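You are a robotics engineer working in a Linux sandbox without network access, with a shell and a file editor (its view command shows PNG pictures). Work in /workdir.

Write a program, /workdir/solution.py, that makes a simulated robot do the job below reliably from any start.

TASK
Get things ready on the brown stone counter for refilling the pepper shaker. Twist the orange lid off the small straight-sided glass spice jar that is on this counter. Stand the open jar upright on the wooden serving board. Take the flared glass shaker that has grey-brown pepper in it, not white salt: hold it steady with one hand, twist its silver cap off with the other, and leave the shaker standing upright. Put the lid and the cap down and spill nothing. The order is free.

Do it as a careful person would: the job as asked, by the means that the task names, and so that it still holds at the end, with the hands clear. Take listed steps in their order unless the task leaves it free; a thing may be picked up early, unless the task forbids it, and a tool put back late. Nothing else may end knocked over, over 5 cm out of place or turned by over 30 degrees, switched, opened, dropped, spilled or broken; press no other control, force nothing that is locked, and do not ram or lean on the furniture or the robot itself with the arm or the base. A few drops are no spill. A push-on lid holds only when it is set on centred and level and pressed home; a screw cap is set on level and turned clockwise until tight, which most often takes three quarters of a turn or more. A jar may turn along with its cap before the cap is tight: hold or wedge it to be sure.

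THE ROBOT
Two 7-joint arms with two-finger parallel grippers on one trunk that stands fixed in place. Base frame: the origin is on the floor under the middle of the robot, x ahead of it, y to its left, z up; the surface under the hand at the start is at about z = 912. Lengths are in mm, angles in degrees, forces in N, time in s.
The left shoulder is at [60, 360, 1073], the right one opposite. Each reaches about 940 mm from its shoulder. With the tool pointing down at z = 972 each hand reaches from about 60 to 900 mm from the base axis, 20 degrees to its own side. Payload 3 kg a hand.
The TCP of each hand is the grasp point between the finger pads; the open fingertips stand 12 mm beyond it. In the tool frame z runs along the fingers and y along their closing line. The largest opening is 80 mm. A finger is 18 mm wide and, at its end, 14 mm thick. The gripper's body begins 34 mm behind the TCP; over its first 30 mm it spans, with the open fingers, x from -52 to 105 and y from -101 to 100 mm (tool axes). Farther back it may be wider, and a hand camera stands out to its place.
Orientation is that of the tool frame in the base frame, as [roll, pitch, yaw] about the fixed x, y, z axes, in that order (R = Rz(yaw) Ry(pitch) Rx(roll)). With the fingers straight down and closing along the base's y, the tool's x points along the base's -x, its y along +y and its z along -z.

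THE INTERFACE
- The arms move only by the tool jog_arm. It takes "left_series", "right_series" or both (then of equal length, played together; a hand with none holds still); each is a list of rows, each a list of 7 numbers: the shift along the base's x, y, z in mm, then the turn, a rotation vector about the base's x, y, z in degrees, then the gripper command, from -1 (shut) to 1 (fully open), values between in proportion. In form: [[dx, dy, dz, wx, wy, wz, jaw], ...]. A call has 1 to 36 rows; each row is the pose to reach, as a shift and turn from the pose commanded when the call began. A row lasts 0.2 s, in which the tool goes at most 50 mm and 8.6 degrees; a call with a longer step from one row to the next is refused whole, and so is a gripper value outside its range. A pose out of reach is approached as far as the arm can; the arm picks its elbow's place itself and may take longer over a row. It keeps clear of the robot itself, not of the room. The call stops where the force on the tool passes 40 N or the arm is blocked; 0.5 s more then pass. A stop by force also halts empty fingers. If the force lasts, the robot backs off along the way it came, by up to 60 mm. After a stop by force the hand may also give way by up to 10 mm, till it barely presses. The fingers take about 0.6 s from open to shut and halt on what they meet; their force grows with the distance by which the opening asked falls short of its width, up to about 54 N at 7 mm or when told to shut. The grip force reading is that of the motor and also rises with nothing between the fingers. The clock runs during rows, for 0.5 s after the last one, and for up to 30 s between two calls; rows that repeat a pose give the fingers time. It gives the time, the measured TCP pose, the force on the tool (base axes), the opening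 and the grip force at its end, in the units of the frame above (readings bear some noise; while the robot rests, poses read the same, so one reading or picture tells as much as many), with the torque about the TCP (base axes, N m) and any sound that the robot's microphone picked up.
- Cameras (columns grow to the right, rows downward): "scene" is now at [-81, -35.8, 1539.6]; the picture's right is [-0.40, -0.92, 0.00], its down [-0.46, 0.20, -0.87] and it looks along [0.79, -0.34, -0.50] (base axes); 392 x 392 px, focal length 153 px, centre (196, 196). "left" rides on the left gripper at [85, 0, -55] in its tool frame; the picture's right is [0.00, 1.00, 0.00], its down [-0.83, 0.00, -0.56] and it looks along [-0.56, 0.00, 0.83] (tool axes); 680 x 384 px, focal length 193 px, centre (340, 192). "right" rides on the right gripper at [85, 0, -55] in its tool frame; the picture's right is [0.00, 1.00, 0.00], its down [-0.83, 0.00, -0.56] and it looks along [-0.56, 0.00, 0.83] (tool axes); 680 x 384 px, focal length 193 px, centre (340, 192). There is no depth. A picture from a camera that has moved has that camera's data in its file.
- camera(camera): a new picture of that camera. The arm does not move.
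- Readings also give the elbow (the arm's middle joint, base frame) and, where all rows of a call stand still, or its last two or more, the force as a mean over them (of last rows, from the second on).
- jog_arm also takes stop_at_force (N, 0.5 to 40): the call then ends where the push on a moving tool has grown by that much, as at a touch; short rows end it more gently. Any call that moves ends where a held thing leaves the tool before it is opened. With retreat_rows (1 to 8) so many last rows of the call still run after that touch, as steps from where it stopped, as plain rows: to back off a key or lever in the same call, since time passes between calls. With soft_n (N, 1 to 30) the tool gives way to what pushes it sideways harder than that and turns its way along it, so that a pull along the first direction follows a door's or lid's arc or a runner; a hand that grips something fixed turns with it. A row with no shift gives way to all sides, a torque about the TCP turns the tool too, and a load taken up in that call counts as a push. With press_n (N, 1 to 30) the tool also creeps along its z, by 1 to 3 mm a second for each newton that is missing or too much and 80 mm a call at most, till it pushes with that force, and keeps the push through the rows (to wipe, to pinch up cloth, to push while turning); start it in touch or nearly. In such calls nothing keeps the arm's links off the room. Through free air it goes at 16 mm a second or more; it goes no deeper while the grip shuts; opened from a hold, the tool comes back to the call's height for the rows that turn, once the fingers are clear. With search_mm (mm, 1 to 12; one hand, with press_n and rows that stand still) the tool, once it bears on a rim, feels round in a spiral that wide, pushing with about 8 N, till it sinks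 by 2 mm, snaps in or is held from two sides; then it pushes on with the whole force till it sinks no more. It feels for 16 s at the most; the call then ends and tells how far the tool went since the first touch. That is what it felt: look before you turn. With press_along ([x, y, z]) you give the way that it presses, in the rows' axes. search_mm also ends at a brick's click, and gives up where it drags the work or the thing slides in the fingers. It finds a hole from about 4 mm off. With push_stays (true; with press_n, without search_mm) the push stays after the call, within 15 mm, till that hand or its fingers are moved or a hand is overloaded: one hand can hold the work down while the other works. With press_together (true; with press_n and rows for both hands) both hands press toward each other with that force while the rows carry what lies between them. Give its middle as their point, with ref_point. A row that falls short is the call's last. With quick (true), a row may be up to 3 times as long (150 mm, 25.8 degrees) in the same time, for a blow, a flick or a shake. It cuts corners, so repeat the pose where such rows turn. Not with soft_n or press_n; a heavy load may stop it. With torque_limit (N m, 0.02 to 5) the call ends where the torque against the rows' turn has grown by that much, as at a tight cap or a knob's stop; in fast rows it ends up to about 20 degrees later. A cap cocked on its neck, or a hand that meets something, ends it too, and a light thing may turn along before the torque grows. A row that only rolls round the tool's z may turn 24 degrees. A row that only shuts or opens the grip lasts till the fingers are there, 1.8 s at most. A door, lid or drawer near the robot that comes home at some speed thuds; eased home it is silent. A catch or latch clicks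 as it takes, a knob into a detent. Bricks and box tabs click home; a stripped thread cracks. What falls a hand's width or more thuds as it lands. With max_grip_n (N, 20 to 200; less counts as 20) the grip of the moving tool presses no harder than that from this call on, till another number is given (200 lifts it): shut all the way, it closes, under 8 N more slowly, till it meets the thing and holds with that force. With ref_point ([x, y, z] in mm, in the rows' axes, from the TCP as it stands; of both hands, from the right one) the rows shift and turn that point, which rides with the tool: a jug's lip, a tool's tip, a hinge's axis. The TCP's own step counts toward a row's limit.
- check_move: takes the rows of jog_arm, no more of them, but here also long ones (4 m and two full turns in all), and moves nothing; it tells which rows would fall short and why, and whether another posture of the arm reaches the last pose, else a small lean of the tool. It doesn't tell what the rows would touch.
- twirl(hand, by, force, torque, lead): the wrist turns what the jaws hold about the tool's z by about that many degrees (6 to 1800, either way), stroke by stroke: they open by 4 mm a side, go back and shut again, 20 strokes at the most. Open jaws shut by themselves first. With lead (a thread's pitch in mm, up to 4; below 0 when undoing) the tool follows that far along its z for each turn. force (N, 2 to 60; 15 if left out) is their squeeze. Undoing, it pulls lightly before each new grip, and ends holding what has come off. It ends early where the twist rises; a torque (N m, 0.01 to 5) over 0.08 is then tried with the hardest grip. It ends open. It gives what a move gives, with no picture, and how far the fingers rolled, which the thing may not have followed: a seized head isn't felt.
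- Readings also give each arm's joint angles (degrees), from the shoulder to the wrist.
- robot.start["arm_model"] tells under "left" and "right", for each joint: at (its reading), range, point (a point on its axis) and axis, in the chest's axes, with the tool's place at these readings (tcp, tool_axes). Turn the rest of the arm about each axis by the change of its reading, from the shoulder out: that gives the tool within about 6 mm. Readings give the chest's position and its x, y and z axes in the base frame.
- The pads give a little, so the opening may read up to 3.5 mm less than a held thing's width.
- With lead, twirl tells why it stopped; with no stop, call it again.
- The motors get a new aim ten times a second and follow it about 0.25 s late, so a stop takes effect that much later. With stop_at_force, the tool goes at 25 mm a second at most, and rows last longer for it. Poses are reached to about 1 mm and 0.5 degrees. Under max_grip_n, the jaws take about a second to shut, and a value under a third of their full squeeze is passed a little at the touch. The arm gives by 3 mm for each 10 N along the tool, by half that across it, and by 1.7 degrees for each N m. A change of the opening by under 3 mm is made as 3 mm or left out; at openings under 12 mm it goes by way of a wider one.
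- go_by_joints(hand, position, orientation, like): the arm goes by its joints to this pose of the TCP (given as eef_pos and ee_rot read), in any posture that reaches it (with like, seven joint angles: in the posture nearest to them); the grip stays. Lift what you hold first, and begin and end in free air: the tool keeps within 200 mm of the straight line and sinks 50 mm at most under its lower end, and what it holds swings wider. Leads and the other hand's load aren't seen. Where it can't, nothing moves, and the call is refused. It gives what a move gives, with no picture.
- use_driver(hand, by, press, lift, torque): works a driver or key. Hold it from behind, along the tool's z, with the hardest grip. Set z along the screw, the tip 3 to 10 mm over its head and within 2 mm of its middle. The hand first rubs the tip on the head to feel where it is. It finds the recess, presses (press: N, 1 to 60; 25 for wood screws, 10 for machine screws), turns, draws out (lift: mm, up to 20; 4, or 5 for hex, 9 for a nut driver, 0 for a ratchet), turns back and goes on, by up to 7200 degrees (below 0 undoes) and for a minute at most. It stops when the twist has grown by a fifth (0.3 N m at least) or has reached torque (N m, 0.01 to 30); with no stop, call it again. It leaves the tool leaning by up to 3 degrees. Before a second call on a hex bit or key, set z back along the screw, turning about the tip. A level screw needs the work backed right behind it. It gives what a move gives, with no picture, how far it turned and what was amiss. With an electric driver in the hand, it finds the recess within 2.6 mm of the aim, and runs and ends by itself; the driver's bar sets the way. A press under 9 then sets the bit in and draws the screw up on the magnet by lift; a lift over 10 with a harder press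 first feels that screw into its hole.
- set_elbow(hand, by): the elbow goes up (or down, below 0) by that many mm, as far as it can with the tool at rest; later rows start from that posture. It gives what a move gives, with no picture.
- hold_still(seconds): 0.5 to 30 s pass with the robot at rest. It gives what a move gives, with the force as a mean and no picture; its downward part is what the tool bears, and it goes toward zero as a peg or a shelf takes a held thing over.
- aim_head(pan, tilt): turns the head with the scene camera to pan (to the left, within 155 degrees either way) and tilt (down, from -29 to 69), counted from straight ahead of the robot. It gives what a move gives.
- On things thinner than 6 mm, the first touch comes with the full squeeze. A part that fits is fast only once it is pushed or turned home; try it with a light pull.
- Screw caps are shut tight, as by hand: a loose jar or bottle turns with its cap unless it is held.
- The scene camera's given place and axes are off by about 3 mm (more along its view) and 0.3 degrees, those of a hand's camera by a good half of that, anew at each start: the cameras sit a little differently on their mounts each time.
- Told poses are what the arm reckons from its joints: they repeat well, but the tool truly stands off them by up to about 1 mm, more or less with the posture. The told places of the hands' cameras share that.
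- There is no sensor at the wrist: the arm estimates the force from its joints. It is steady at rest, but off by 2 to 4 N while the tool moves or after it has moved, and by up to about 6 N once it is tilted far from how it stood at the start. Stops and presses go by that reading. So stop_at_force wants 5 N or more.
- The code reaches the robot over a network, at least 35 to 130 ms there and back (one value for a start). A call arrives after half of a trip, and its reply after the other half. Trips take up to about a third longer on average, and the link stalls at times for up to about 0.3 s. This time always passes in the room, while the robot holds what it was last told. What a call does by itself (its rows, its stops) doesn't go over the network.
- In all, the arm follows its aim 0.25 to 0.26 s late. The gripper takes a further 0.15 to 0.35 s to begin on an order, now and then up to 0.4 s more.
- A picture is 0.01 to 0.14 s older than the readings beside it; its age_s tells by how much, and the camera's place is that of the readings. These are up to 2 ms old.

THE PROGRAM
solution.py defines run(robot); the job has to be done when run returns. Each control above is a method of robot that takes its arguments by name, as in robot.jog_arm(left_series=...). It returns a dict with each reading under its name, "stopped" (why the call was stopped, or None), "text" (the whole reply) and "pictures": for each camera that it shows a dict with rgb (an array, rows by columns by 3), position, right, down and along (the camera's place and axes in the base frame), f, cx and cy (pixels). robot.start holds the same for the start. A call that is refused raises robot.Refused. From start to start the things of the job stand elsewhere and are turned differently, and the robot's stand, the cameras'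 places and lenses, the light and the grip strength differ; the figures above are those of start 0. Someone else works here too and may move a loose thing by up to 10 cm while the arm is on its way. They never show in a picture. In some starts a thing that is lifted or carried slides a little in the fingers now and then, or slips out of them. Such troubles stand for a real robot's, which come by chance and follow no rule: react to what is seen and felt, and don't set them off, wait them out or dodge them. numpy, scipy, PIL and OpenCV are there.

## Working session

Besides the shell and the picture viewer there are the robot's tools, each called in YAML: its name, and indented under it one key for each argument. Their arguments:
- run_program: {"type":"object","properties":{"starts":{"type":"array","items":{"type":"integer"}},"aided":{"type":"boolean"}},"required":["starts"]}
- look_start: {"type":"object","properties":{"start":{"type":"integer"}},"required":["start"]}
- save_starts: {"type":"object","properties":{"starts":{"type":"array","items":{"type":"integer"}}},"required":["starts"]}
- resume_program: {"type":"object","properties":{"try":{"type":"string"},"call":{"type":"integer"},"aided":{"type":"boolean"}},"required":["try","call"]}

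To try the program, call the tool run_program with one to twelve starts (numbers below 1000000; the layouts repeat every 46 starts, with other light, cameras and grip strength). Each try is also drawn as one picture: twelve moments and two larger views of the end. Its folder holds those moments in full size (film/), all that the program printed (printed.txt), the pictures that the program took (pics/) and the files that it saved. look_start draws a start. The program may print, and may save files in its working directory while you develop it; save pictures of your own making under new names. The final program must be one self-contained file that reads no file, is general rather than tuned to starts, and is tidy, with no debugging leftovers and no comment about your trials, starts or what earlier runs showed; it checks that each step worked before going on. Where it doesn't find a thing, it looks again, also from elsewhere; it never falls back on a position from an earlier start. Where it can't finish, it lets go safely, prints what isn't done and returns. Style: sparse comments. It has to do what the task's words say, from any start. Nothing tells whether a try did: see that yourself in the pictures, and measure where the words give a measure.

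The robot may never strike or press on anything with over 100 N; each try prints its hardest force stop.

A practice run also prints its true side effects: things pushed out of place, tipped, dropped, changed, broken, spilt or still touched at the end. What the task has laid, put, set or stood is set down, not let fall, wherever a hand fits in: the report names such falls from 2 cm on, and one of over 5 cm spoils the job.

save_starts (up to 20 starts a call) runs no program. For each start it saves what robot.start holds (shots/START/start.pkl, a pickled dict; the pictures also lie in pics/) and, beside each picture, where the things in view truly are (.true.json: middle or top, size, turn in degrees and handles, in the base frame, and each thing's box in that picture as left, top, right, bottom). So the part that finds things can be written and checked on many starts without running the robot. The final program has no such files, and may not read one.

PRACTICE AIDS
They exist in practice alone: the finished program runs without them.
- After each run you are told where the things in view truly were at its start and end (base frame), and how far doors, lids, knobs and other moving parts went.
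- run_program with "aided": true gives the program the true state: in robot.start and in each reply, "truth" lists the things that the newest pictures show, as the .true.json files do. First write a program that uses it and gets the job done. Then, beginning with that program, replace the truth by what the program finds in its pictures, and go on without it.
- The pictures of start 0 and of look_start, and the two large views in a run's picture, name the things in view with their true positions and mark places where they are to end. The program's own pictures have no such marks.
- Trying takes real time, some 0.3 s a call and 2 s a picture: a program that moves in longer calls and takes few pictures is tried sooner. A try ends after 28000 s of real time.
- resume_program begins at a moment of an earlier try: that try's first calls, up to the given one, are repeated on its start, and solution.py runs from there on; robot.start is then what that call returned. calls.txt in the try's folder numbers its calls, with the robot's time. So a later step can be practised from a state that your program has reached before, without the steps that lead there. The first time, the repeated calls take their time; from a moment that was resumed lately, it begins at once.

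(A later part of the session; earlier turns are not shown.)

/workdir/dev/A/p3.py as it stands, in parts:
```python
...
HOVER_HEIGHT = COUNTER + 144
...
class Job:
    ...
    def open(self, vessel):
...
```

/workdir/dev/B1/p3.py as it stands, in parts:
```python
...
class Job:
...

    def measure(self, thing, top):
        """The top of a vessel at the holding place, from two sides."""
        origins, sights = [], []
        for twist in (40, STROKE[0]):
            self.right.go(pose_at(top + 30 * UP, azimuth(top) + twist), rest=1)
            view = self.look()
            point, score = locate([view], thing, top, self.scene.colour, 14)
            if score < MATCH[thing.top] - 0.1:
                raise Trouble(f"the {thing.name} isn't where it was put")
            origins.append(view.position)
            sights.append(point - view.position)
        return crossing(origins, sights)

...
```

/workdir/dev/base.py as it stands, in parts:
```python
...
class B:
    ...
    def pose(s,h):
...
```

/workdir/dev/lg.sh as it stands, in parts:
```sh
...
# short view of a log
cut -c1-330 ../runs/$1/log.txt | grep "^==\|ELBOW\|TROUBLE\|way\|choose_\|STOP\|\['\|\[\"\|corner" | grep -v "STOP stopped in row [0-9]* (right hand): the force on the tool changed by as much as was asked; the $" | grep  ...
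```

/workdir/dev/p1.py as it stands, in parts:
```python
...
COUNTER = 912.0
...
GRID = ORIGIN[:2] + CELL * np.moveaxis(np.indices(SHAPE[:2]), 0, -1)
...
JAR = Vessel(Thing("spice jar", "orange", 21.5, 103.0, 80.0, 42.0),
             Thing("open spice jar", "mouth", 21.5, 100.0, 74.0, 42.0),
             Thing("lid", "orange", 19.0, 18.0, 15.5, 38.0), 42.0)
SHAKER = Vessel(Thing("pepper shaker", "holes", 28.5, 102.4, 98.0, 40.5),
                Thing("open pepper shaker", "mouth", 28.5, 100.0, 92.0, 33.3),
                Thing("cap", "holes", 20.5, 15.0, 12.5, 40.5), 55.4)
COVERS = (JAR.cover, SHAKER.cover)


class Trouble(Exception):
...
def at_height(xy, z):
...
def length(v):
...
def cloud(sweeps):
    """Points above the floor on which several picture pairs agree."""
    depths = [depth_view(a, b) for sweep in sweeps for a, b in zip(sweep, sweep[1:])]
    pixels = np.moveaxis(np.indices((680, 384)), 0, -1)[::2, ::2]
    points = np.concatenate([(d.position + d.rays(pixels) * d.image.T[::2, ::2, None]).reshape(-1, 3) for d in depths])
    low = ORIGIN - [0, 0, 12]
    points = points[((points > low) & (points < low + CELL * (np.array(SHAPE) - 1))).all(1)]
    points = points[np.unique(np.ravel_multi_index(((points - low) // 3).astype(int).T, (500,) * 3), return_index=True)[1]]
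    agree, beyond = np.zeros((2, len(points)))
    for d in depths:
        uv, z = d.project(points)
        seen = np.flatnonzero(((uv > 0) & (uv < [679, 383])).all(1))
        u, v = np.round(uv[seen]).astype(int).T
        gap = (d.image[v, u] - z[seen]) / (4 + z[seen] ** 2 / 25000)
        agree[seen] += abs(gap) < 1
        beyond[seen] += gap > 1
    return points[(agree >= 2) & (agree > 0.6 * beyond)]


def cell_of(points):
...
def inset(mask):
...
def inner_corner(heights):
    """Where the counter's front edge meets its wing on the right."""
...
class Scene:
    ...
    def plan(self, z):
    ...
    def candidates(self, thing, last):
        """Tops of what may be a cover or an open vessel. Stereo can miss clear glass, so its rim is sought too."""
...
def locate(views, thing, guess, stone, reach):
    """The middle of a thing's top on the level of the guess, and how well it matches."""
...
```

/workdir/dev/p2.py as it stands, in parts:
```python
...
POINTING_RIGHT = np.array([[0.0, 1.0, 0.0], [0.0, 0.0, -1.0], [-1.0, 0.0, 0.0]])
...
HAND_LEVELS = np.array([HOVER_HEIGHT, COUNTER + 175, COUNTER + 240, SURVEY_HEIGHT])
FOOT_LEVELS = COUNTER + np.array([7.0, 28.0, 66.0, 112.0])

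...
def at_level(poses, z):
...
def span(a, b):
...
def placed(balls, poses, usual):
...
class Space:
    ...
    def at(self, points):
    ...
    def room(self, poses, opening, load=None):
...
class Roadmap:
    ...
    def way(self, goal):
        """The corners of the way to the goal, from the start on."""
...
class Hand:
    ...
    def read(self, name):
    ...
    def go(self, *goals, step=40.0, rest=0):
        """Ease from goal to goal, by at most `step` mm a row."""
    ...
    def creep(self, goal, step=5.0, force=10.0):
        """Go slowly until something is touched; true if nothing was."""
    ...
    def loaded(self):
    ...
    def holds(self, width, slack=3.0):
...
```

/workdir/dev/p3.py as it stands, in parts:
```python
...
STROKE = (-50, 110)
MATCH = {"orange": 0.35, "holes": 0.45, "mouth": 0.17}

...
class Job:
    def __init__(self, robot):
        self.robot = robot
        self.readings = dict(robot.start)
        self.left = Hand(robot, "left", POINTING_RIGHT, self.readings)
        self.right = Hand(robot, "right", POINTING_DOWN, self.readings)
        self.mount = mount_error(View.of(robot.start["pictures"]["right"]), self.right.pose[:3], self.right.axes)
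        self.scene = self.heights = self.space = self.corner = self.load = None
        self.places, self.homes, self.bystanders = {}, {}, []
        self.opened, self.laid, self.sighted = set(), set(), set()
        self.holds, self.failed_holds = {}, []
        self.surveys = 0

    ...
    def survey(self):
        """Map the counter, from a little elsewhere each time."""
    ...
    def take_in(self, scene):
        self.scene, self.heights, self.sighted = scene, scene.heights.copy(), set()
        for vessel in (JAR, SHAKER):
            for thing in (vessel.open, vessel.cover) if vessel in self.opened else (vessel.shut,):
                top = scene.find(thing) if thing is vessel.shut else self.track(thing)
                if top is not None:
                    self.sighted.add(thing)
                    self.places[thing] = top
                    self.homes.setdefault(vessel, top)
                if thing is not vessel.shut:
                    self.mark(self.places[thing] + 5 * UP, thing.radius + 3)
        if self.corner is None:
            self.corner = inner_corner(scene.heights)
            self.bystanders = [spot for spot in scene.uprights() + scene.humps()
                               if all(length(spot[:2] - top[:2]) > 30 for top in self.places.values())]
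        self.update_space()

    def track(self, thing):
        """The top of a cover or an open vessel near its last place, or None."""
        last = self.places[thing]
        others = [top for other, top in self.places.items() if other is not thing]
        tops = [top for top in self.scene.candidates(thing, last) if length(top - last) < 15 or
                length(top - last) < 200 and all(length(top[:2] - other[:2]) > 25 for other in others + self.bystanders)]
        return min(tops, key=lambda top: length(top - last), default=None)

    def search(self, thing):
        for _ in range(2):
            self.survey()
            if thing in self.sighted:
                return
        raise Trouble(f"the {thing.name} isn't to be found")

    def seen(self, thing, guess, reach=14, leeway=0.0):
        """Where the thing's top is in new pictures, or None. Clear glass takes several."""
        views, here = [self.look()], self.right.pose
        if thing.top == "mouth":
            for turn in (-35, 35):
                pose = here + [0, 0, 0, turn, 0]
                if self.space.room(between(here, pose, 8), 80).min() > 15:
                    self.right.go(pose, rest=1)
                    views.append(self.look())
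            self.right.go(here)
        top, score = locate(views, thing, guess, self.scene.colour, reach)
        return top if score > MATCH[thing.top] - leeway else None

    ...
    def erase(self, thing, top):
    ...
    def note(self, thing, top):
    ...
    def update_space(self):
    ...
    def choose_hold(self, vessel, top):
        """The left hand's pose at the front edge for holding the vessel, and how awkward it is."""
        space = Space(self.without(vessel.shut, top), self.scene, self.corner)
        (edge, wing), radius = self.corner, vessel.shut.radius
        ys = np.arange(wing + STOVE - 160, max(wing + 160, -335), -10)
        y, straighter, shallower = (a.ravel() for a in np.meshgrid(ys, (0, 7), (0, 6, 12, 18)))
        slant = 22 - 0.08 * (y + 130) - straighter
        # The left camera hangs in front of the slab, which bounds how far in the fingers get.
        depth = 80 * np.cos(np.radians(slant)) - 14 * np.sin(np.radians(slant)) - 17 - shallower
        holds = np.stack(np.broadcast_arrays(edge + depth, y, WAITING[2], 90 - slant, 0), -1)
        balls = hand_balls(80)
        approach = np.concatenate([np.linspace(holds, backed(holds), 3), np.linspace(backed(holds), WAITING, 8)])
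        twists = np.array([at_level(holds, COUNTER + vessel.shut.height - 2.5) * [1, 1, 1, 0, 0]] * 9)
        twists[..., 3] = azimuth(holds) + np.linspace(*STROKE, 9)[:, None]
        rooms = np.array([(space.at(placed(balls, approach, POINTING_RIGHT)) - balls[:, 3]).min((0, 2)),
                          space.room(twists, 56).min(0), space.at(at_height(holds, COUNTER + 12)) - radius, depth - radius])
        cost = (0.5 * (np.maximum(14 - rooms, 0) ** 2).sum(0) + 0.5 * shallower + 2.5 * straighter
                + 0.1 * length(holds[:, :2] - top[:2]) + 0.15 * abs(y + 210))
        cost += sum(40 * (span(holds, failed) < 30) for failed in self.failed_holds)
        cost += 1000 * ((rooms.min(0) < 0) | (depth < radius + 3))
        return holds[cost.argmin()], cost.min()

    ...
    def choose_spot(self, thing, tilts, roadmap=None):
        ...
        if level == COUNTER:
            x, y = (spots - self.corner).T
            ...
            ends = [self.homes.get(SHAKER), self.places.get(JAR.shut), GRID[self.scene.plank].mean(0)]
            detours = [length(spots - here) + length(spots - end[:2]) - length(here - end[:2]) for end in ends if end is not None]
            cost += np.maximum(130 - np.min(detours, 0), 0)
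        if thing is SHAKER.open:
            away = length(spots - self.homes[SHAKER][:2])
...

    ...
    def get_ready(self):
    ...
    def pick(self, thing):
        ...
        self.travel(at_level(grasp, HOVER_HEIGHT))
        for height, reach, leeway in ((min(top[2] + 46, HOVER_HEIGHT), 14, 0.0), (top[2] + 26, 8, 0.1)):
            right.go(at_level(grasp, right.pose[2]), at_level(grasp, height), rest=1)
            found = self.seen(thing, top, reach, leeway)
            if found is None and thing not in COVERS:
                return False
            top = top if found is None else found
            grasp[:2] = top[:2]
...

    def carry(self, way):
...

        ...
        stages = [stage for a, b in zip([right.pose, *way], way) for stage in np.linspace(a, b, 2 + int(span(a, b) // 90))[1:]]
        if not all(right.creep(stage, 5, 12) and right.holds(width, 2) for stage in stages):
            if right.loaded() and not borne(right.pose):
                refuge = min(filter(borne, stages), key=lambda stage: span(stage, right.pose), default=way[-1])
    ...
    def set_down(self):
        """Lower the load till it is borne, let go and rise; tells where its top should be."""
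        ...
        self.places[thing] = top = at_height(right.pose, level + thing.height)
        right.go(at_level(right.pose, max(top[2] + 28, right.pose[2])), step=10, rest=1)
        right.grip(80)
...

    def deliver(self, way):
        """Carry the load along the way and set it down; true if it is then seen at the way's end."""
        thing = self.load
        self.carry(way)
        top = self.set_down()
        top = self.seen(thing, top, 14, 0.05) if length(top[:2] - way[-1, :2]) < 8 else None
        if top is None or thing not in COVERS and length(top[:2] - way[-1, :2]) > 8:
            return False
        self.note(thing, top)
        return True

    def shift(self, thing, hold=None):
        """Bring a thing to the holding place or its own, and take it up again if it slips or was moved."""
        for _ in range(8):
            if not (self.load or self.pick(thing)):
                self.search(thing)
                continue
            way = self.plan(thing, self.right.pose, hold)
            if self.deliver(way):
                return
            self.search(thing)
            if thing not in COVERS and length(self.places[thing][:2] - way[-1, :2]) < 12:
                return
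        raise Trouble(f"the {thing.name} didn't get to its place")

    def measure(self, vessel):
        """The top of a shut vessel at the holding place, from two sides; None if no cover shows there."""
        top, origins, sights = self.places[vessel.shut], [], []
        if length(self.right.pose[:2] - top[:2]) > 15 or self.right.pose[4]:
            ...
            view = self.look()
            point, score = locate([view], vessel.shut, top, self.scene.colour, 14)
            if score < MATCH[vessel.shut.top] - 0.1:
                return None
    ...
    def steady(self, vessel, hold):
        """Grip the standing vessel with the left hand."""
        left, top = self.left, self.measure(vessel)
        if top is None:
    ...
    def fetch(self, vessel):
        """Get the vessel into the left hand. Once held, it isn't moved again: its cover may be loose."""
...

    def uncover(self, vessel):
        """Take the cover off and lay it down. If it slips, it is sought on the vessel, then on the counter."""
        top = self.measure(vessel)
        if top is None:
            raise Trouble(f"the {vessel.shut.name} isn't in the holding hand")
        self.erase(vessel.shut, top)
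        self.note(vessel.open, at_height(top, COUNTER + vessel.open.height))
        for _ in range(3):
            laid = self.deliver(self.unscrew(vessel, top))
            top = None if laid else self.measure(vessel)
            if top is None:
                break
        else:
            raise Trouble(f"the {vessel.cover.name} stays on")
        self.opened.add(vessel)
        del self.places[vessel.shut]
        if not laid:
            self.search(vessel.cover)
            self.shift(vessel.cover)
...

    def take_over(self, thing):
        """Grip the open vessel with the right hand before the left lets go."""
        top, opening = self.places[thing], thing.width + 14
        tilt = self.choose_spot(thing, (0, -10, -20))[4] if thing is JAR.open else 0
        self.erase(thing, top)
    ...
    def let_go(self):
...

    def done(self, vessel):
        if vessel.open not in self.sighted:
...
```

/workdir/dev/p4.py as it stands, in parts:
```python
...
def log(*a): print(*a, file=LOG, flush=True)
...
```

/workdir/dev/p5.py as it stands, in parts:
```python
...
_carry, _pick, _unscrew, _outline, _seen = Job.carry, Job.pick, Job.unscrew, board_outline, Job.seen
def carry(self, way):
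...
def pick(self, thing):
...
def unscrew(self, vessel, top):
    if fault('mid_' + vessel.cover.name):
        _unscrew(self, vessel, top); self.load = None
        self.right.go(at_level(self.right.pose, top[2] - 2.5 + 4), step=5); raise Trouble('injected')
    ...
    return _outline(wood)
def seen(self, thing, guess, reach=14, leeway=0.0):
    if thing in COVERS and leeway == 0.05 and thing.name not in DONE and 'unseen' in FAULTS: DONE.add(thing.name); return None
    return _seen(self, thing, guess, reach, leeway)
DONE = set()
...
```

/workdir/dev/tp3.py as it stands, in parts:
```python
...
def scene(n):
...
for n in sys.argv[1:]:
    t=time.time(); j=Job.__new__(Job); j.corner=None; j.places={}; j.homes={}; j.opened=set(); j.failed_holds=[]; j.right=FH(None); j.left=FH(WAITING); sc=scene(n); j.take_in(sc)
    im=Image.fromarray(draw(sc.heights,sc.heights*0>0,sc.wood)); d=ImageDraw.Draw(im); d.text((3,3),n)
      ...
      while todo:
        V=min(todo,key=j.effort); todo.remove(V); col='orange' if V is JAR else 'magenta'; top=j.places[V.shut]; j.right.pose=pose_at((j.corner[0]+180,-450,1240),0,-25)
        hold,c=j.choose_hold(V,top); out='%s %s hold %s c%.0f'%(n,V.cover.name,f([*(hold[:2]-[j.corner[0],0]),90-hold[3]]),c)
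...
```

```bash
cd /workdir/dev; f(){ cut -c1-350 ../runs/$1/log.txt | sed 's/np.float64//g; s/array//g; s/  */ /g; s/swing.*| w/|/'; }; f 025_start67 | sed -n '/FAULT lid_mid/,$p' | grep "^==\|TROUBLE\|TRUTH.*\(lid\|cap\)\|corner" | grep -v "== survey\|== carry\|== set_down" | cut -c1-230 | head -60
```

```text
== FAULT lid_mid
 TRUTH 111 lid [ 474. -238. 1034. 0.]
 TRUTH 112 lid [ 474. -238. 921. 0.]
== search lid
 corner [ 372.5 -485. ] {'pepper shaker': ([ 451. , -359.4, 1014.4]), 'open spice jar': ([ 426.7, -213.6, 1012. ]), 'lid': ([ 473.6, -240. , 930. ])}
== shift lid
== pick lid
 TROUBLE in choose_grasp there is no room for the hand at the lid
 TROUBLE in pick there is no room for the hand at the lid
 TROUBLE in shift there is no room for the hand at the lid
 TROUBLE in uncover there is no room for the hand at the lid
 TROUBLE in attend there is no room for the hand at the lid
== let_go
 corner [ 372.5 -485. ] {'pepper shaker': ([ 452.5, -360. , 1014.4]), 'open spice jar': ([ 419.5, -213.8, 1012. ]), 'lid': ([ 475., -240., 930.])}
== attend
 TROUBLE in attend there is no room to hold the pepper shaker
== let_go
 corner [ 372.5 -485. ] {'pepper shaker': ([ 452.7, -357.6, 1014.4]), 'open spice jar': ([ 417.8, -214.9, 1012. ]), 'lid': ([ 473.9, -240.6, 930. ])}
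== attend
== shift open spice jar
== pick open spice jar
 corner [ 372.5 -485. ] {'pepper shaker': ([ 451.5, -359.6, 1014.4]), 'open spice jar': ([ 622.2, -246.9, 1032. ]), 'lid': ([ 474.2, -239.8, 930. ])}
== attend
== shift pepper shaker
== pick pepper shaker
 TRUTH 448 pepper shaker cap [ 451. -357. 1014. 0.]
 TRUTH 449 pepper shaker cap [ 431. -309. 1013. 0.]
 TRUTH 450 pepper shaker cap [ 413. -262. 1014. 0.]
 TRUTH 451 pepper shaker cap [ 413. -214. 1014. 0.]
 TRUTH 452 pepper shaker cap [ 418. -210. 1013. 0.]
 TRUTH 453 pepper shaker cap [ 417. -210. 1007. 0.]
== steady
== uncover
== unscrew
 TRUTH 473 pepper shaker cap [ 419. -210. 1009. 0.]
 TRUTH 478 pepper shaker cap [ 418. -210. 1015. 0.]
 TRUTH 479 pepper shaker cap [ 419. -211. 1031. 0.]
== FAULT cap_mid
 TRUTH 480 pepper shaker cap [ 439. -286. 1031. 1.]
 TRUTH 481 pepper shaker cap [ 465. -252. 932. 42.]
== search cap
 corner [ 372.5 -485. ] {'open spice jar': ([ 621.6, -246.9, 1032. ]), 'lid UNSEEN': ([ 474.2, -239.8, 930. ]), 'open pepper shaker': ([ 418.9, -210.8, 1012. ]), 'cap UNSEEN': ([ 440., -430., 927.])}
 corner [ 372.5 -485. ] {'open spice jar': ([ 623.2, -246.4, 1032. ]), 'lid UNSEEN': ([ 474.2, -239.8, 930. ]), 'open pepper shaker': ([ 418.9, -210.8, 1012. ]), 'cap UNSEEN': ([ 440., -430., 927.])}
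 TROUBLE in search the cap isn't to be found
 TROUBLE in uncover the cap isn't to be found
 TROUBLE in attend the cap isn't to be found
== let_go
 corner [ 372.5 -485. ] {'open spice jar': ([ 622.5, -247.5, 1032. ]), 'lid UNSEEN': ([ 474.2, -239.8, 930. ]), 'open pepper shaker': ([ 417.3, -209.2, 1012. ]), 'cap UNSEEN': ([ 440., -430., 927.])}
```

```bash
cd /workdir/dev; python3 - <<'EOF'
import re,glob,numpy as np
R={}
for d in sorted(glob.glob('../runs/02[0145]_*')):
    for l in open(d+'/log.txt'):
        m=re.search(r'locate \(\(\[.*?\]\), ([0-9.e-]+)\) (.*?) moved ([0-9.]+) (0\.[012])s',l)
        if m and float(m[3])<21: R.setdefault(m[2],[]).append((round(float(m[1]),2),float(m[3]),d[8:].replace('start','')))
for k,v in R.items(): v.sort(); print(k,len(v),v[:9], v[len(v)//2][0])
EOF
grep -h "locate" ../runs/025_start{53,55,94}/log.txt | grep " lid \| cap " | sed 's/.*\]), //' | cut -c1-5,19-60 | tr '\n' ';'
```

```text
spice jar 273 [(0.09, 5.6, '025_59'), (0.09, 11.3, '025_67'), (0.09, 15.8, '025_66'), (0.1, 8.0, '024_94'), (0.12, 5.7, '025_53'), (0.13, 13.7, '025_94'), (0.58, 2.2, '025_47'), (0.62, 2.0, '025_47'), (0.72, 2.4, '025_65')] 0.86
lid 42 [(0.03, 17.9, '025_53'), (0.05, 19.2, '025_47'), (0.06, 13.4, '025_67'), (0.09, 10.0, '025_66'), (0.74, 8.8, '024_94'), (0.76, 3.6, '021_34'), (0.78, 0.9, '025_94'), (0.78, 2.0, '021_11'), (0.78, 2.0, '024_102')] 0.83
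open spice jar 56 [(0.12, 2.7, '025_66'), (0.13, 9.1, '025_66'), (0.13, 14.0, '025_66'), (0.13, 14.8, '025_66'), (0.14, 3.3, '025_66'), (0.14, 5.3, '025_66'), (0.14, 16.5, '025_66'), (0.15, 2.5, '025_66'), (0.15, 2.8, '025_66')] 0.22
pepper shaker 253 [(0.27, 16.9, '025_55'), (0.29, 14.9, '025_94'), (0.31, 5.6, '025_67'), (0.32, 14.8, '025_65'), (0.54, 1.1, '021_12'), (0.55, 0.0, '021_12'), (0.62, 2.3, '025_53'), (0.65, 1.2, '024_96'), (0.66, 0.0, '025_53')] 0.78
cap 39 [(0.32, 6.4, '025_67'), (0.37, 19.5, '025_55'), (0.39, 12.2, '025_51'), (0.66, 3.7, '024_108'), (0.68, 2.0, '021_26'), (0.69, 1.3, '025_53'), (0.69, 2.7, '021_11'), (0.7, 0.9, '024_95'), (0.7, 1.1, '021_22')] 0.75
open pepper shaker 33 [(0.19, 1.6, '024_128'), (0.24, 1.8, '021_17'), (0.24, 2.6, '021_34'), (0.29, 3.7, '025_53'), (0.3, 0.0, '024_135'), (0.3, 5.3, '024_129'), (0.31, 2.2, '025_47'), (0.31, 3.6, '021_42'), (0.32, 3.8, '021_11')] 0.37
0.032) lid moved 17.9 0.0s;0.788) lid moved 3.9 0.0s;0.821) lid moved 0.4 0.0s;0.818) lid moved 2.0 0.0s;0.690) cap moved 1.3 0.0s;0.822) lid moved 1.4 0.0s;0.374) cap moved 19.5 0.0s;0.802) cap moved 0.9 0.0s;0.842) cap moved 0.4 0.1s;0.829) cap moved 0.4 0.0s;0.777) lid moved 0.9 0.0s;0.810 lid moved 0.4 0.0s;0.802) lid moved 0.9 0.0s;0.809) cap moved 2.9 0.0s;0.795 cap moved 0.0 0.1s;0.829) cap moved 0.6 0.0s;
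```

```bash
cd /workdir/dev; python3 - <<'EOF'
def sub(f,a,b):
    s=open(f).read(); assert s.count(a)==1,(f,a,s.count(a)); open(f,'w').write(s.replace(a,b))
def between(f,a,b,new):
    s=open(f).read(); i=s.index(a); j=s.index(b,i) if b else len(s); open(f,'w').write(s[:i]+new+s[j:])
sub('p3.py','MATCH = {"orange": 0.35, "holes": 0.45, "mouth": 0.17}','MATCH = {"orange": 0.3, "holes": 0.46, "mouth": 0.2}')
sub('p1.py','COVERS = (JAR.cover, SHAKER.cover)\n','SHUT, COVERS = (JAR.shut, SHAKER.shut), (JAR.cover, SHAKER.cover)\n')
sub('p3.py','''        self.scene = self.heights = self.space = self.corner = self.load = None
        self.places, self.homes, self.bystanders = {}, {}, []
        self.opened, self.laid, self.sighted = set(), set(), set()
        self.holds, self.failed_holds = {}, []
''','''        self.scene = self.heights = self.space = self.corner = self.bare = self.load = None
        self.places, self.homes, self.holds, self.failed_holds = {}, {}, {}, []
        self.opened, self.laid, self.sighted = set(), set(), set()
''')
between('p3.py','''        if self.corner is None:
            self.corner = inner_corner(scene.heights)''','    def search(self','''        if self.corner is None:
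            self.corner = inner_corner(scene.heights)
        self.update_space()
        if self.bare is None:
            self.bare = np.maximum(*self.space.free.values()) > 0
        for home in self.homes.values():
            self.bare |= length(GRID - home[:2]) < 55

    def track(self, thing):
        """The top of a cover or an open vessel, or None: the nearest likely thing where nothing else stood."""
        def likely(top):
            taken = any(length(top[:2] - known[:2]) < 25 for other, known in self.places.items() if other is not thing)
            return length(top - last) < 15 or length(top - last) < 350 and self.bare[cell_of(top[:2])] and not taken

        last = self.places[thing]
        return min(filter(likely, self.scene.candidates(thing, last)), key=lambda top: length(top - last), default=None)

''')
sub('p3.py','def seen(self, thing, guess, reach=14, leeway=0.0):','def seen(self, thing, guess):')
sub('p3.py','''locate(views, thing, guess, self.scene.colour, reach)
        return top if score > MATCH[thing.top] - leeway else None''','''locate(views, thing, guess, self.scene.colour, 14)
        return top if score > MATCH[thing.top] else None''')
sub('p3.py','score < MATCH[vessel.shut.top] - 0.1:','score < MATCH[vessel.shut.top]:')
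sub('p3.py','''        for height, reach, leeway in ((min(top[2] + 46, HOVER_HEIGHT), 14, 0.0), (top[2] + 26, 8, 0.1)):
            right.go(at_level(grasp, right.pose[2]), at_level(grasp, height), rest=1)
            found = self.seen(thing, top, reach, leeway)
            if found is None and thing not in COVERS:
                return False
''','''        for height in (min(top[2] + 46, HOVER_HEIGHT), top[2] + 26):
            right.go(at_level(grasp, right.pose[2]), at_level(grasp, height), rest=1)
            found = self.seen(thing, top)
            if found is None and thing in SHUT:
                return False
''')
sub('p3.py','''        if not all(right.creep(stage, 5, 12) and right.holds(width, 2) for stage in stages):
''','''        if not all(right.loaded() and right.creep(stage, 5, 12) and right.holds(width, 2) for stage in stages):
''')
sub('p3.py','max(top[2] + 28, right.pose[2])), step=10','max(top[2] + 28, right.pose[2] + 20)), step=10')
between('p3.py','    def deliver(self, way):','    def measure(self','''    def deliver(self, way):
        """Carry the load along the way and set it down; true if it got to the end. Open vessels await the survey."""
        thing = self.load
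        self.carry(way)
        kept = self.right.loaded()
        top = self.set_down()
        if not kept or length(top[:2] - way[-1, :2]) > 8:
            return False
        if thing.top != "mouth":
            top = self.seen(thing, top)
            if top is None or thing in SHUT and length(top[:2] - way[-1, :2]) > 8:
                return False
        self.note(thing, top)
        return True

    def shift(self, thing, hold=None):
        """Bring a thing to the holding place or its own, and take it up again if it slips or was moved."""
        for _ in range(5):
            if (self.load or self.pick(thing)) and self.deliver(self.plan(thing, self.right.pose, hold)):
                return
            self.search(thing)
        raise Trouble(f"the {thing.name} didn't get to its place")

''')
between('p3.py','    def uncover(self, vessel):','    def take_over(self','''    def uncover(self, vessel):
        """Take the cover off and lay it down; again if it slips and drops back on."""
        top = self.measure(vessel)
        if top is None:
            raise Trouble(f"the {vessel.shut.name} isn't in the holding hand")
        self.erase(vessel.shut, top)
        self.note(vessel.open, at_height(top, COUNTER + vessel.open.height))
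        for _ in range(3):
            if self.deliver(self.unscrew(vessel, top)):
                self.laid.add(vessel.cover)
            top = None if vessel.cover in self.laid else self.measure(vessel)
            if top is None:
                self.opened.add(vessel)
                del self.places[vessel.shut]
                return
        raise Trouble(f"the {vessel.cover.name} stays on")

''')
between('p3.py','    def done(self, vessel):',None,'''    def in_place(self, vessel):
        if vessel.open not in self.sighted:
            return False
        spot = self.places[vessel.open][:2]
        if vessel is JAR:
            return inset(self.scene.plank)[cell_of(spot)] > 12
        return length(spot - self.homes[vessel][:2]) < 230

    def pending(self):
        """The things that still have to be moved, by the latest survey."""
        things = [v.open if v in self.opened else v.shut for v in (JAR, SHAKER) if not self.in_place(v)]
        return things + [v.cover for v in self.opened if v.cover not in self.laid]

    def effort(self, thing):
        if thing not in self.sighted:
            return 3000
        if thing in SHUT:
            return 50 + self.choose_hold(VESSELS[thing], self.places[thing])[1]
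        return 20 * (thing in COVERS)

    def attend(self, thing):
        if thing not in self.sighted:
            raise Trouble(f"the {thing.name} isn't to be found")
        if thing in SHUT:
            vessel, thing = VESSELS[thing], VESSELS[thing].open
            self.fetch(vessel)
            self.uncover(vessel)
            if vessel.cover not in self.laid:
                self.survey()
            self.take_over(thing)
        self.shift(thing)
        self.laid.add(thing)


def run(robot):
    job = Job(robot)
    pending, setbacks = SHUT, Counter()
    try:
        job.get_ready()
        for _ in range(12):
            thing = None
            try:
                job.survey()
                pending = job.pending()
                hopeful = [t for t in pending if setbacks[t] < 3]
                if not hopeful:
                    break
                thing = min(hopeful, key=lambda t: job.effort(t) + 200 * setbacks[t])
                job.attend(thing)
            except (Trouble, robot.Refused) as trouble:
                print("Setback:", trouble)
                setbacks[thing] += 1
                job.let_go()
                if setbacks[None] == 3:
                    break
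    except (Trouble, robot.Refused) as trouble:
        print("Stopped:", trouble)
    for thing in pending:
        print(f"Not done: the {thing.name}", "isn't open" if thing in SHUT else "isn't known to be in its place")
    if not pending:
        print("Done: both are open, and the jar stands on the board.")
''')
sub('p1.py','SHUT, COVERS = (JAR.shut, SHAKER.shut), (JAR.cover, SHAKER.cover)\n','SHUT, COVERS = {JAR.shut: JAR, SHAKER.shut: SHAKER}, (JAR.cover, SHAKER.cover)\n')
s=open('p3.py').read().replace('VESSELS[','SHUT['); open('p3.py','w').write(s)
sub('p5.py',"def seen(self, thing, guess, reach=14, leeway=0.0):\n    if thing in COVERS and leeway == 0.05 and","def seen(self, thing, guess):\n    if thing in COVERS and")
sub('p5.py',"_seen(self, thing, guess, reach, leeway)","_seen(self, thing, guess)")
sub('tp3.py',"j.failed_holds=[];","j.failed_holds=[]; j.bare=None;")
sub('tp3.py',"V=min(todo,key=j.effort)","V=min(todo,key=lambda v:j.effort(v.shut))")
sub('tq.py',"j.failed_holds=[];","j.failed_holds=[]; j.bare=None;")
EOF
python3 tp3.py 0 | cut -c1-200; sed -n '/def take_in/,/def mark/p' p3.py;  sed -n '/def carry/,/def measure/p' p3.py
```

```text
0 lid hold 47,-210,28 c14 g 50,0 r28 in 28 | hand 26 load 26 z 7 | cov hand 17 load 19 r28 | back 150,-10 r19 in 28 | hand 20 load 6 z 28 r27 free 28 7s
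0 cap hold 47,-210,28 c19 g 10,0 r28 in 28 | hand 28 load 19 z 7 | cov hand 15 load 16 r28 | back 0,0 r28 in 28 | hand 28 load 19 z 7 r28 free 62 away 6 11s
    def take_in(self, scene):
        self.scene, self.heights, self.sighted = scene, scene.heights.copy(), set()
        for vessel in (JAR, SHAKER):
            for thing in (vessel.open, vessel.cover) if vessel in self.opened else (vessel.shut,):
                top = scene.find(thing) if thing is vessel.shut else self.track(thing)
                if top is not None:
                    self.sighted.add(thing)
                    self.places[thing] = top
                    self.homes.setdefault(vessel, top)
                if thing is not vessel.shut:
                    self.mark(self.places[thing] + 5 * UP, thing.radius + 3)
        if self.corner is None:
            self.corner = inner_corner(scene.heights)
        self.update_space()
        if self.bare is None:
            self.bare = np.maximum(*self.space.free.values()) > 0
        for home in self.homes.values():
            self.bare |= length(GRID - home[:2]) < 55

    def track(self, thing):
        """The top of a cover or an open vessel, or None: the nearest likely thing where nothing else stood."""
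        def likely(top):
            taken = any(length(top[:2] - known[:2]) < 25 for other, known in self.places.items() if other is not thing)
            return length(top - last) < 15 or length(top - last) < 350 and self.bare[cell_of(top[:2])] and not taken

        last = self.places[thing]
        return min(filter(likely, self.scene.candidates(thing, last)), key=lambda top: length(top - last), default=None)

    def search(self, thing):
        for _ in range(2):
            self.survey()
            if thing in self.sighted:
                return
        raise Trouble(f"the {thing.name} isn't to be found")

    def seen(self, thing, guess):
        """Where the thing's top is in new pictures, or None. Clear glass takes several."""
        views, here = [self.look()], self.right.pose
        if thing.top == "mouth":
            for turn in (-35, 35):
                pose = here + [0, 0, 0, turn, 0]
                if self.space.room(between(here, pose, 8), 80).min() > 15:
                    self.right.go(pose, rest=1)
                    views.append(self.look())
            self.right.go(here)
        top, score = locate(views, thing, guess, self.scene.colour, 14)
        return top if score > MATCH[thing.top] else None

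    def mark(self, top, radius, heights=None):
    def carry(self, way):
        """Take the load along the way; where it slips or is held up, only to the nearest free place."""
        def borne(pose):
            return max(free[cell_of(pose[:2])] for free in self.space.free.values()) > self.load.radius

        right, width = self.right, self.right.read("width")
        stages = [stage for a, b in zip([right.pose, *way], way) for stage in np.linspace(a, b, 2 + int(span(a, b) // 90))[1:]]
        if not all(right.loaded() and right.creep(stage, 5, 12) and right.holds(width, 2) for stage in stages):
            if right.loaded() and not borne(right.pose):
                refuge = min(filter(borne, stages), key=lambda stage: span(stage, right.pose), default=way[-1])
                right.creep(raised(right.pose, 15))
                right.creep(at_level(refuge, right.pose[2]), 5, 12)

    def set_down(self):
        """Lower the load till it is borne, let go and rise; tells where its top should be."""
        right, thing, level = self.right, self.load, self.scene.level(self.right.pose)
        if right.loaded():
            right.creep(at_level(right.pose, COUNTER + thing.grip - 6), 1, 6)
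            if right.pose[2] < COUNTER + thing.grip + 10:
                level = COUNTER
            right.grip(min(thing.width + 20, 80))
        self.load = None
        self.places[thing] = top = at_height(right.pose, level + thing.height)
        right.go(at_level(right.pose, max(top[2] + 28, right.pose[2] + 20)), step=10, rest=1)
        right.grip(80)
        return top

    def deliver(self, way):
        """Carry the load along the way and set it down; true if it got to the end. Open vessels await the survey."""
        thing = self.load
        self.carry(way)
        kept = self.right.loaded()
        top = self.set_down()
        if not kept or length(top[:2] - way[-1, :2]) > 8:
            return False
        if thing.top != "mouth":
            top = self.seen(thing, top)
            if top is None or thing in SHUT and length(top[:2] - way[-1, :2]) > 8:
                return False
        self.note(thing, top)
        return True

    def shift(self, thing, hold=None):
        """Bring a thing to the holding place or its own, and take it up again if it slips or was moved."""
        for _ in range(5):
            if (self.load or self.pick(thing)) and self.deliver(self.plan(thing, self.right.pose, hold)):
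                return
            self.search(thing)
        raise Trouble(f"the {thing.name} didn't get to its place")

    def measure(self, vessel):
```

```bash
cd /workdir/dev; python3 - <<'EOF'
def sub(f,a,b):
    s=open(f).read(); assert s.count(a)==1,(f,a,s.count(a)); open(f,'w').write(s.replace(a,b))
sub('p2.py','[7.0, 28.0, 66.0, 112.0]','[7.0, 32.0, 66.0, 112.0]')
sub('p3.py','''        def likely(top):
            taken = any(length(top[:2] - known[:2]) < 25 for other, known in self.places.items() if other is not thing)
            return length(top - last) < 15 or length(top - last) < 350 and self.bare[cell_of(top[:2])] and not taken

        last = self.places[thing]
        return min(filter(likely, self.scene.candidates(thing, last)), key=lambda top: length(top - last), default=None)
''','''        last = self.places[thing]
        rivals = [top for other, top in self.places.items()
                  if other is not thing and (thing in COVERS or other not in COVERS)]
        tops = [top for top in self.scene.candidates(thing, last)
                if length(top - last) < (350 if self.bare[cell_of(top[:2])] else 15)
                and all(length(top[:2] - rival[:2]) > 25 for rival in rivals)]
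        return min(tops, key=lambda top: length(top - last), default=None)
''')
sub('p3.py','''            self.uncover(vessel)
            if vessel.cover not in self.laid:
                self.survey()
            self.take_over(thing)
''','''            mouth = self.uncover(vessel)
            if vessel.cover not in self.laid:
                self.survey()
            self.take_over(thing, mouth)
''')
sub('p3.py','''        """Take the cover off and lay it down; again if it slips and drops back on."""''','''        """Take the cover off and lay it down, again if it drops back on; tells where the mouth is."""''')
sub('p3.py','''                del self.places[vessel.shut]
                return
''','''                del self.places[vessel.shut]
                return self.places[vessel.open]
''')
sub('p3.py','''    def take_over(self, thing):
        """Grip the open vessel with the right hand before the left lets go."""
        top, opening = self.places[thing], thing.width + 14
''','''    def take_over(self, thing, top):
        """Grip the open vessel with the right hand before the left lets go."""
        opening = thing.width + 14
''')
EOF
cat p1.py p2.py p3.py > ../solution.py; cd ..; python3 -c "import solution"; awk 'length>120{print FILENAME":"FNR": "length}' solution.py; wc -l solution.py; sed -n '/^def run/,$p' solution.py | head -5;  sed -n '/def unscrew/,/def in_place/p' solution.py
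```

```text
solution.py:174: 123
solution.py:814: 124
solution.py:836: 130
solution.py:920: 127
1139 solution.py
def run(robot):
    job = Job(robot)
    pending, setbacks = SHUT, Counter()
    try:
        job.get_ready()
    def unscrew(self, vessel, top):
        """Twist the cover till it lifts off; tells its way to a free place."""
        left, right, cover = self.left, self.right, vessel.cover
        first, last = (pose_at(top - (cover.height - cover.grip) * UP, azimuth(top) + twist) for twist in STROKE)
        way = self.plan(cover, last)
        for stroke in range(8):
            rise = min(1.3 * stroke, 3)
            right.grip(cover.width + 16)
            right.go(raised(first, rise))
            right.grip(0)
            if not right.holds(cover.width):
                raise Trouble(f"the {cover.name} wasn't gripped")
            end = raised(last, rise + 1.3)
            right.go(end, rest=1)
            if not left.holds(vessel.barrel):
                raise Trouble(f"the {vessel.shut.name} left the holding hand")
            if stroke:
                before = right.read("eef_pos")[2]
                right.go(raised(end, 5), rest=2)
                if right.read("eef_pos")[2] - before > 4 and right.creep(way[0], 4, 12):
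                    self.load = cover
                    return way
                right.go(end)
        raise Trouble(f"the {cover.name} doesn't come off")

    def uncover(self, vessel):
        """Take the cover off and lay it down, again if it drops back on; tells where the mouth is."""
        top = self.measure(vessel)
        if top is None:
            raise Trouble(f"the {vessel.shut.name} isn't in the holding hand")
        self.erase(vessel.shut, top)
        self.note(vessel.open, at_height(top, COUNTER + vessel.open.height))
        for _ in range(3):
            if self.deliver(self.unscrew(vessel, top)):
                self.laid.add(vessel.cover)
            top = None if vessel.cover in self.laid else self.measure(vessel)
            if top is None:
                self.opened.add(vessel)
                del self.places[vessel.shut]
                return self.places[vessel.open]
        raise Trouble(f"the {vessel.cover.name} stays on")

    def take_over(self, thing, top):
        """Grip the open vessel with the right hand before the left lets go."""
        opening = thing.width + 14
        tilt = self.choose_spot(thing, (0, -10, -20))[4] if thing is JAR.open else 0
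        self.erase(thing, top)
        grasp = self.choose_grasp(thing, top, (tilt,), opening)
        self.travel(at_level(grasp, HOVER_HEIGHT))
        self.right.grip(opening)
        if not self.take(thing, grasp):
            raise Trouble(f"the {thing.name} wasn't gripped")
        self.withdraw_left()

    def withdraw_left(self):
        left = self.left
        if span(left.pose, WAITING) > 10:
            left.grip(80)
            self.park_left(backed(left.pose))
            self.update_space()

    def let_go(self):
        right = self.right
        if self.load:
            self.set_down()
        elif right.opening == 0:
            right.grip(min(right.read("width") + 16, 80))
        right.go(at_level(right.pose, max(right.pose[2], HOVER_HEIGHT)), step=15)
        right.grip(80)
        self.withdraw_left()

    def in_place(self, vessel):
```

```bash
cd /workdir/dev; python3 - <<'EOF'
def sub(f,a,b):
    s=open(f).read(); assert s.count(a)==1,(f,a,s.count(a)); open(f,'w').write(s.replace(a,b))
def between(f,a,b,new):
    s=open(f).read(); i=s.index(a); j=s.index(b,i) if b else len(s); open(f,'w').write(s[:i]+new+s[j:])
between('p3.py','    def uncover(self, vessel):','    def take_over(self','''    def uncover(self, vessel):
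        """Take the cover off and lay it down, again if it drops back on; tells where the mouth is."""
        top = self.measure(vessel.shut, self.places.pop(vessel.shut))
        if top is None:
            raise Trouble(f"the {vessel.shut.name} isn't in the holding hand")
        mouth = at_height(top, COUNTER + vessel.open.height)
        self.erase(vessel.shut, top)
        self.note(vessel.open, mouth)
        for _ in range(3):
            way = self.unscrew(vessel, top)
            self.opened.add(vessel)
            self.load, self.places[vessel.cover] = vessel.cover, top
            if self.deliver(way):
                self.laid.add(vessel.cover)
                return mouth
            top = self.measure(vessel.shut, top)
            if top is None:
                self.survey()
                return mouth
            self.opened.remove(vessel)
        raise Trouble(f"the {vessel.cover.name} stays on")

''')
sub('p3.py','''                    self.load = cover
                    return way''','''                    return way''')
sub('p3.py','''            mouth = self.uncover(vessel)
            if vessel.cover not in self.laid:
                self.survey()
            self.take_over(thing, mouth)
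''','''            self.take_over(thing, self.uncover(vessel))
''')
sub('p3.py','def measure(self, vessel):','def measure(self, thing, top):')
sub('p3.py','top, origins, sights = self.places[vessel.shut], [], []','origins, sights = [], []')
sub('p3.py','''locate([view], vessel.shut, top, self.scene.colour, 14)
            if score < MATCH[vessel.shut.top]:''','''locate([view], thing, top, self.scene.colour, 14)
            if score < MATCH[thing.top]:''')
sub('p3.py','left, top = self.left, self.measure(vessel)','left, top = self.left, self.measure(vessel.shut, self.places[vessel.shut])')
sub('p1.py','''    points = points[np.unique(np.ravel_multi_index(((points - low) // 3).astype(int).T, (500,) * 3), return_index=True)[1]]
''','''    cubes = np.ravel_multi_index(((points - low) // 3).astype(int).T, (500,) * 3)
    points = points[np.unique(cubes, return_index=True)[1]]
''')
sub('p3.py','''        rooms = np.array([(space.at(placed(balls, approach, POINTING_RIGHT)) - balls[:, 3]).min((0, 2)),
                          space.room(twists, 56).min(0), space.at(at_height(holds, COUNTER + 12)) - radius, depth - radius])
''','''        rooms = np.array([(space.at(placed(balls, approach, POINTING_RIGHT)) - balls[:, 3]).min((0, 2)),
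                          space.room(twists, 56).min(0),
                          space.at(at_height(holds, COUNTER + 12)) - radius,
                          depth - radius])
''')
sub('p3.py','''            detours = [length(spots - here) + length(spots - end[:2]) - length(here - end[:2]) for end in ends if end is not None]
''','''            detours = [length(spots - here) + length(spots - end[:2]) - length(here - end[:2])
                       for end in ends if end is not None]
''')
sub('p3.py','''        stages = [stage for a, b in zip([right.pose, *way], way) for stage in np.linspace(a, b, 2 + int(span(a, b) // 90))[1:]]
''','''        stages = [stage for a, b in zip([right.pose, *way], way)
                  for stage in np.linspace(a, b, 2 + int(span(a, b) // 90))[1:]]
''')
sub('p5.py',"_unscrew(self, vessel, top); self.load = None","_unscrew(self, vessel, top)")
EOF
cat p1.py p2.py p3.py p4.py > ../solution.py; cd ..; python3 -c "import solution"; rm -f log.txt; cat > dev/names.py <<'EOF'
import ast,builtins,sys
src=open('/workdir/solution.py').read().split('# ---- dev')[0]; t=ast.parse(src)
import symtable
top=symtable.symtable(src,'s','exec'); G={s.get_name() for s in top.get_symbols() if s.is_assigned() or s.is_imported() or s.is_namespace()}
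def walk(tb):
    for s in tb.get_symbols():
        if s.is_global() and s.is_referenced() and s.get_name() not in G and not hasattr(builtins,s.get_name()): print('undefined',s.get_name(),tb.get_name())
        if tb.get_type()=='function' and s.is_local() and not s.is_referenced() and s.get_name() not in('_','self','.0') and not any(s.get_name() in c.get_identifiers() for c in tb.get_children()): print('unused',s.get_name(),tb.get_name())
    for c in tb.get_children(): walk(c)
walk(top)
import re
for n in G|{n.name for n in ast.walk(t) if isinstance(n,ast.FunctionDef)}:
    if len(re.findall(r'\b%s\b'%n,src))<2: print('once',n)
defs={n.name for n in ast.walk(t) if isinstance(n,ast.FunctionDef)}|{n.attr for n in ast.walk(t) if isinstance(n,ast.Attribute) and isinstance(n.ctx,ast.Store)}
for n in ast.walk(t):
    if isinstance(n,ast.Attribute) and isinstance(n.value,ast.Name) and n.value.id in('self','job','right','left') and n.attr not in defs: print('attr',n.attr,n.lineno)
EOF
python3 dev/names.py
```

```text
unused pixels cloud
unused points consensus
unused feature best_match
unused fit board_outline
unused g wooden
unused labels humps
unused thing standing
unused sight locate
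unused opening hand_balls
unused rising forearm
unused side forearm
unused cabinets __init__
unused poses node
unused rivals track
unused tilts choose_grasp
unused thing choose_station
unused hold choose_station
unused tilts choose_spot
unused spot choose_spot
once run
attr position 104
attr lens 104
attr image 113
attr lens 108
```

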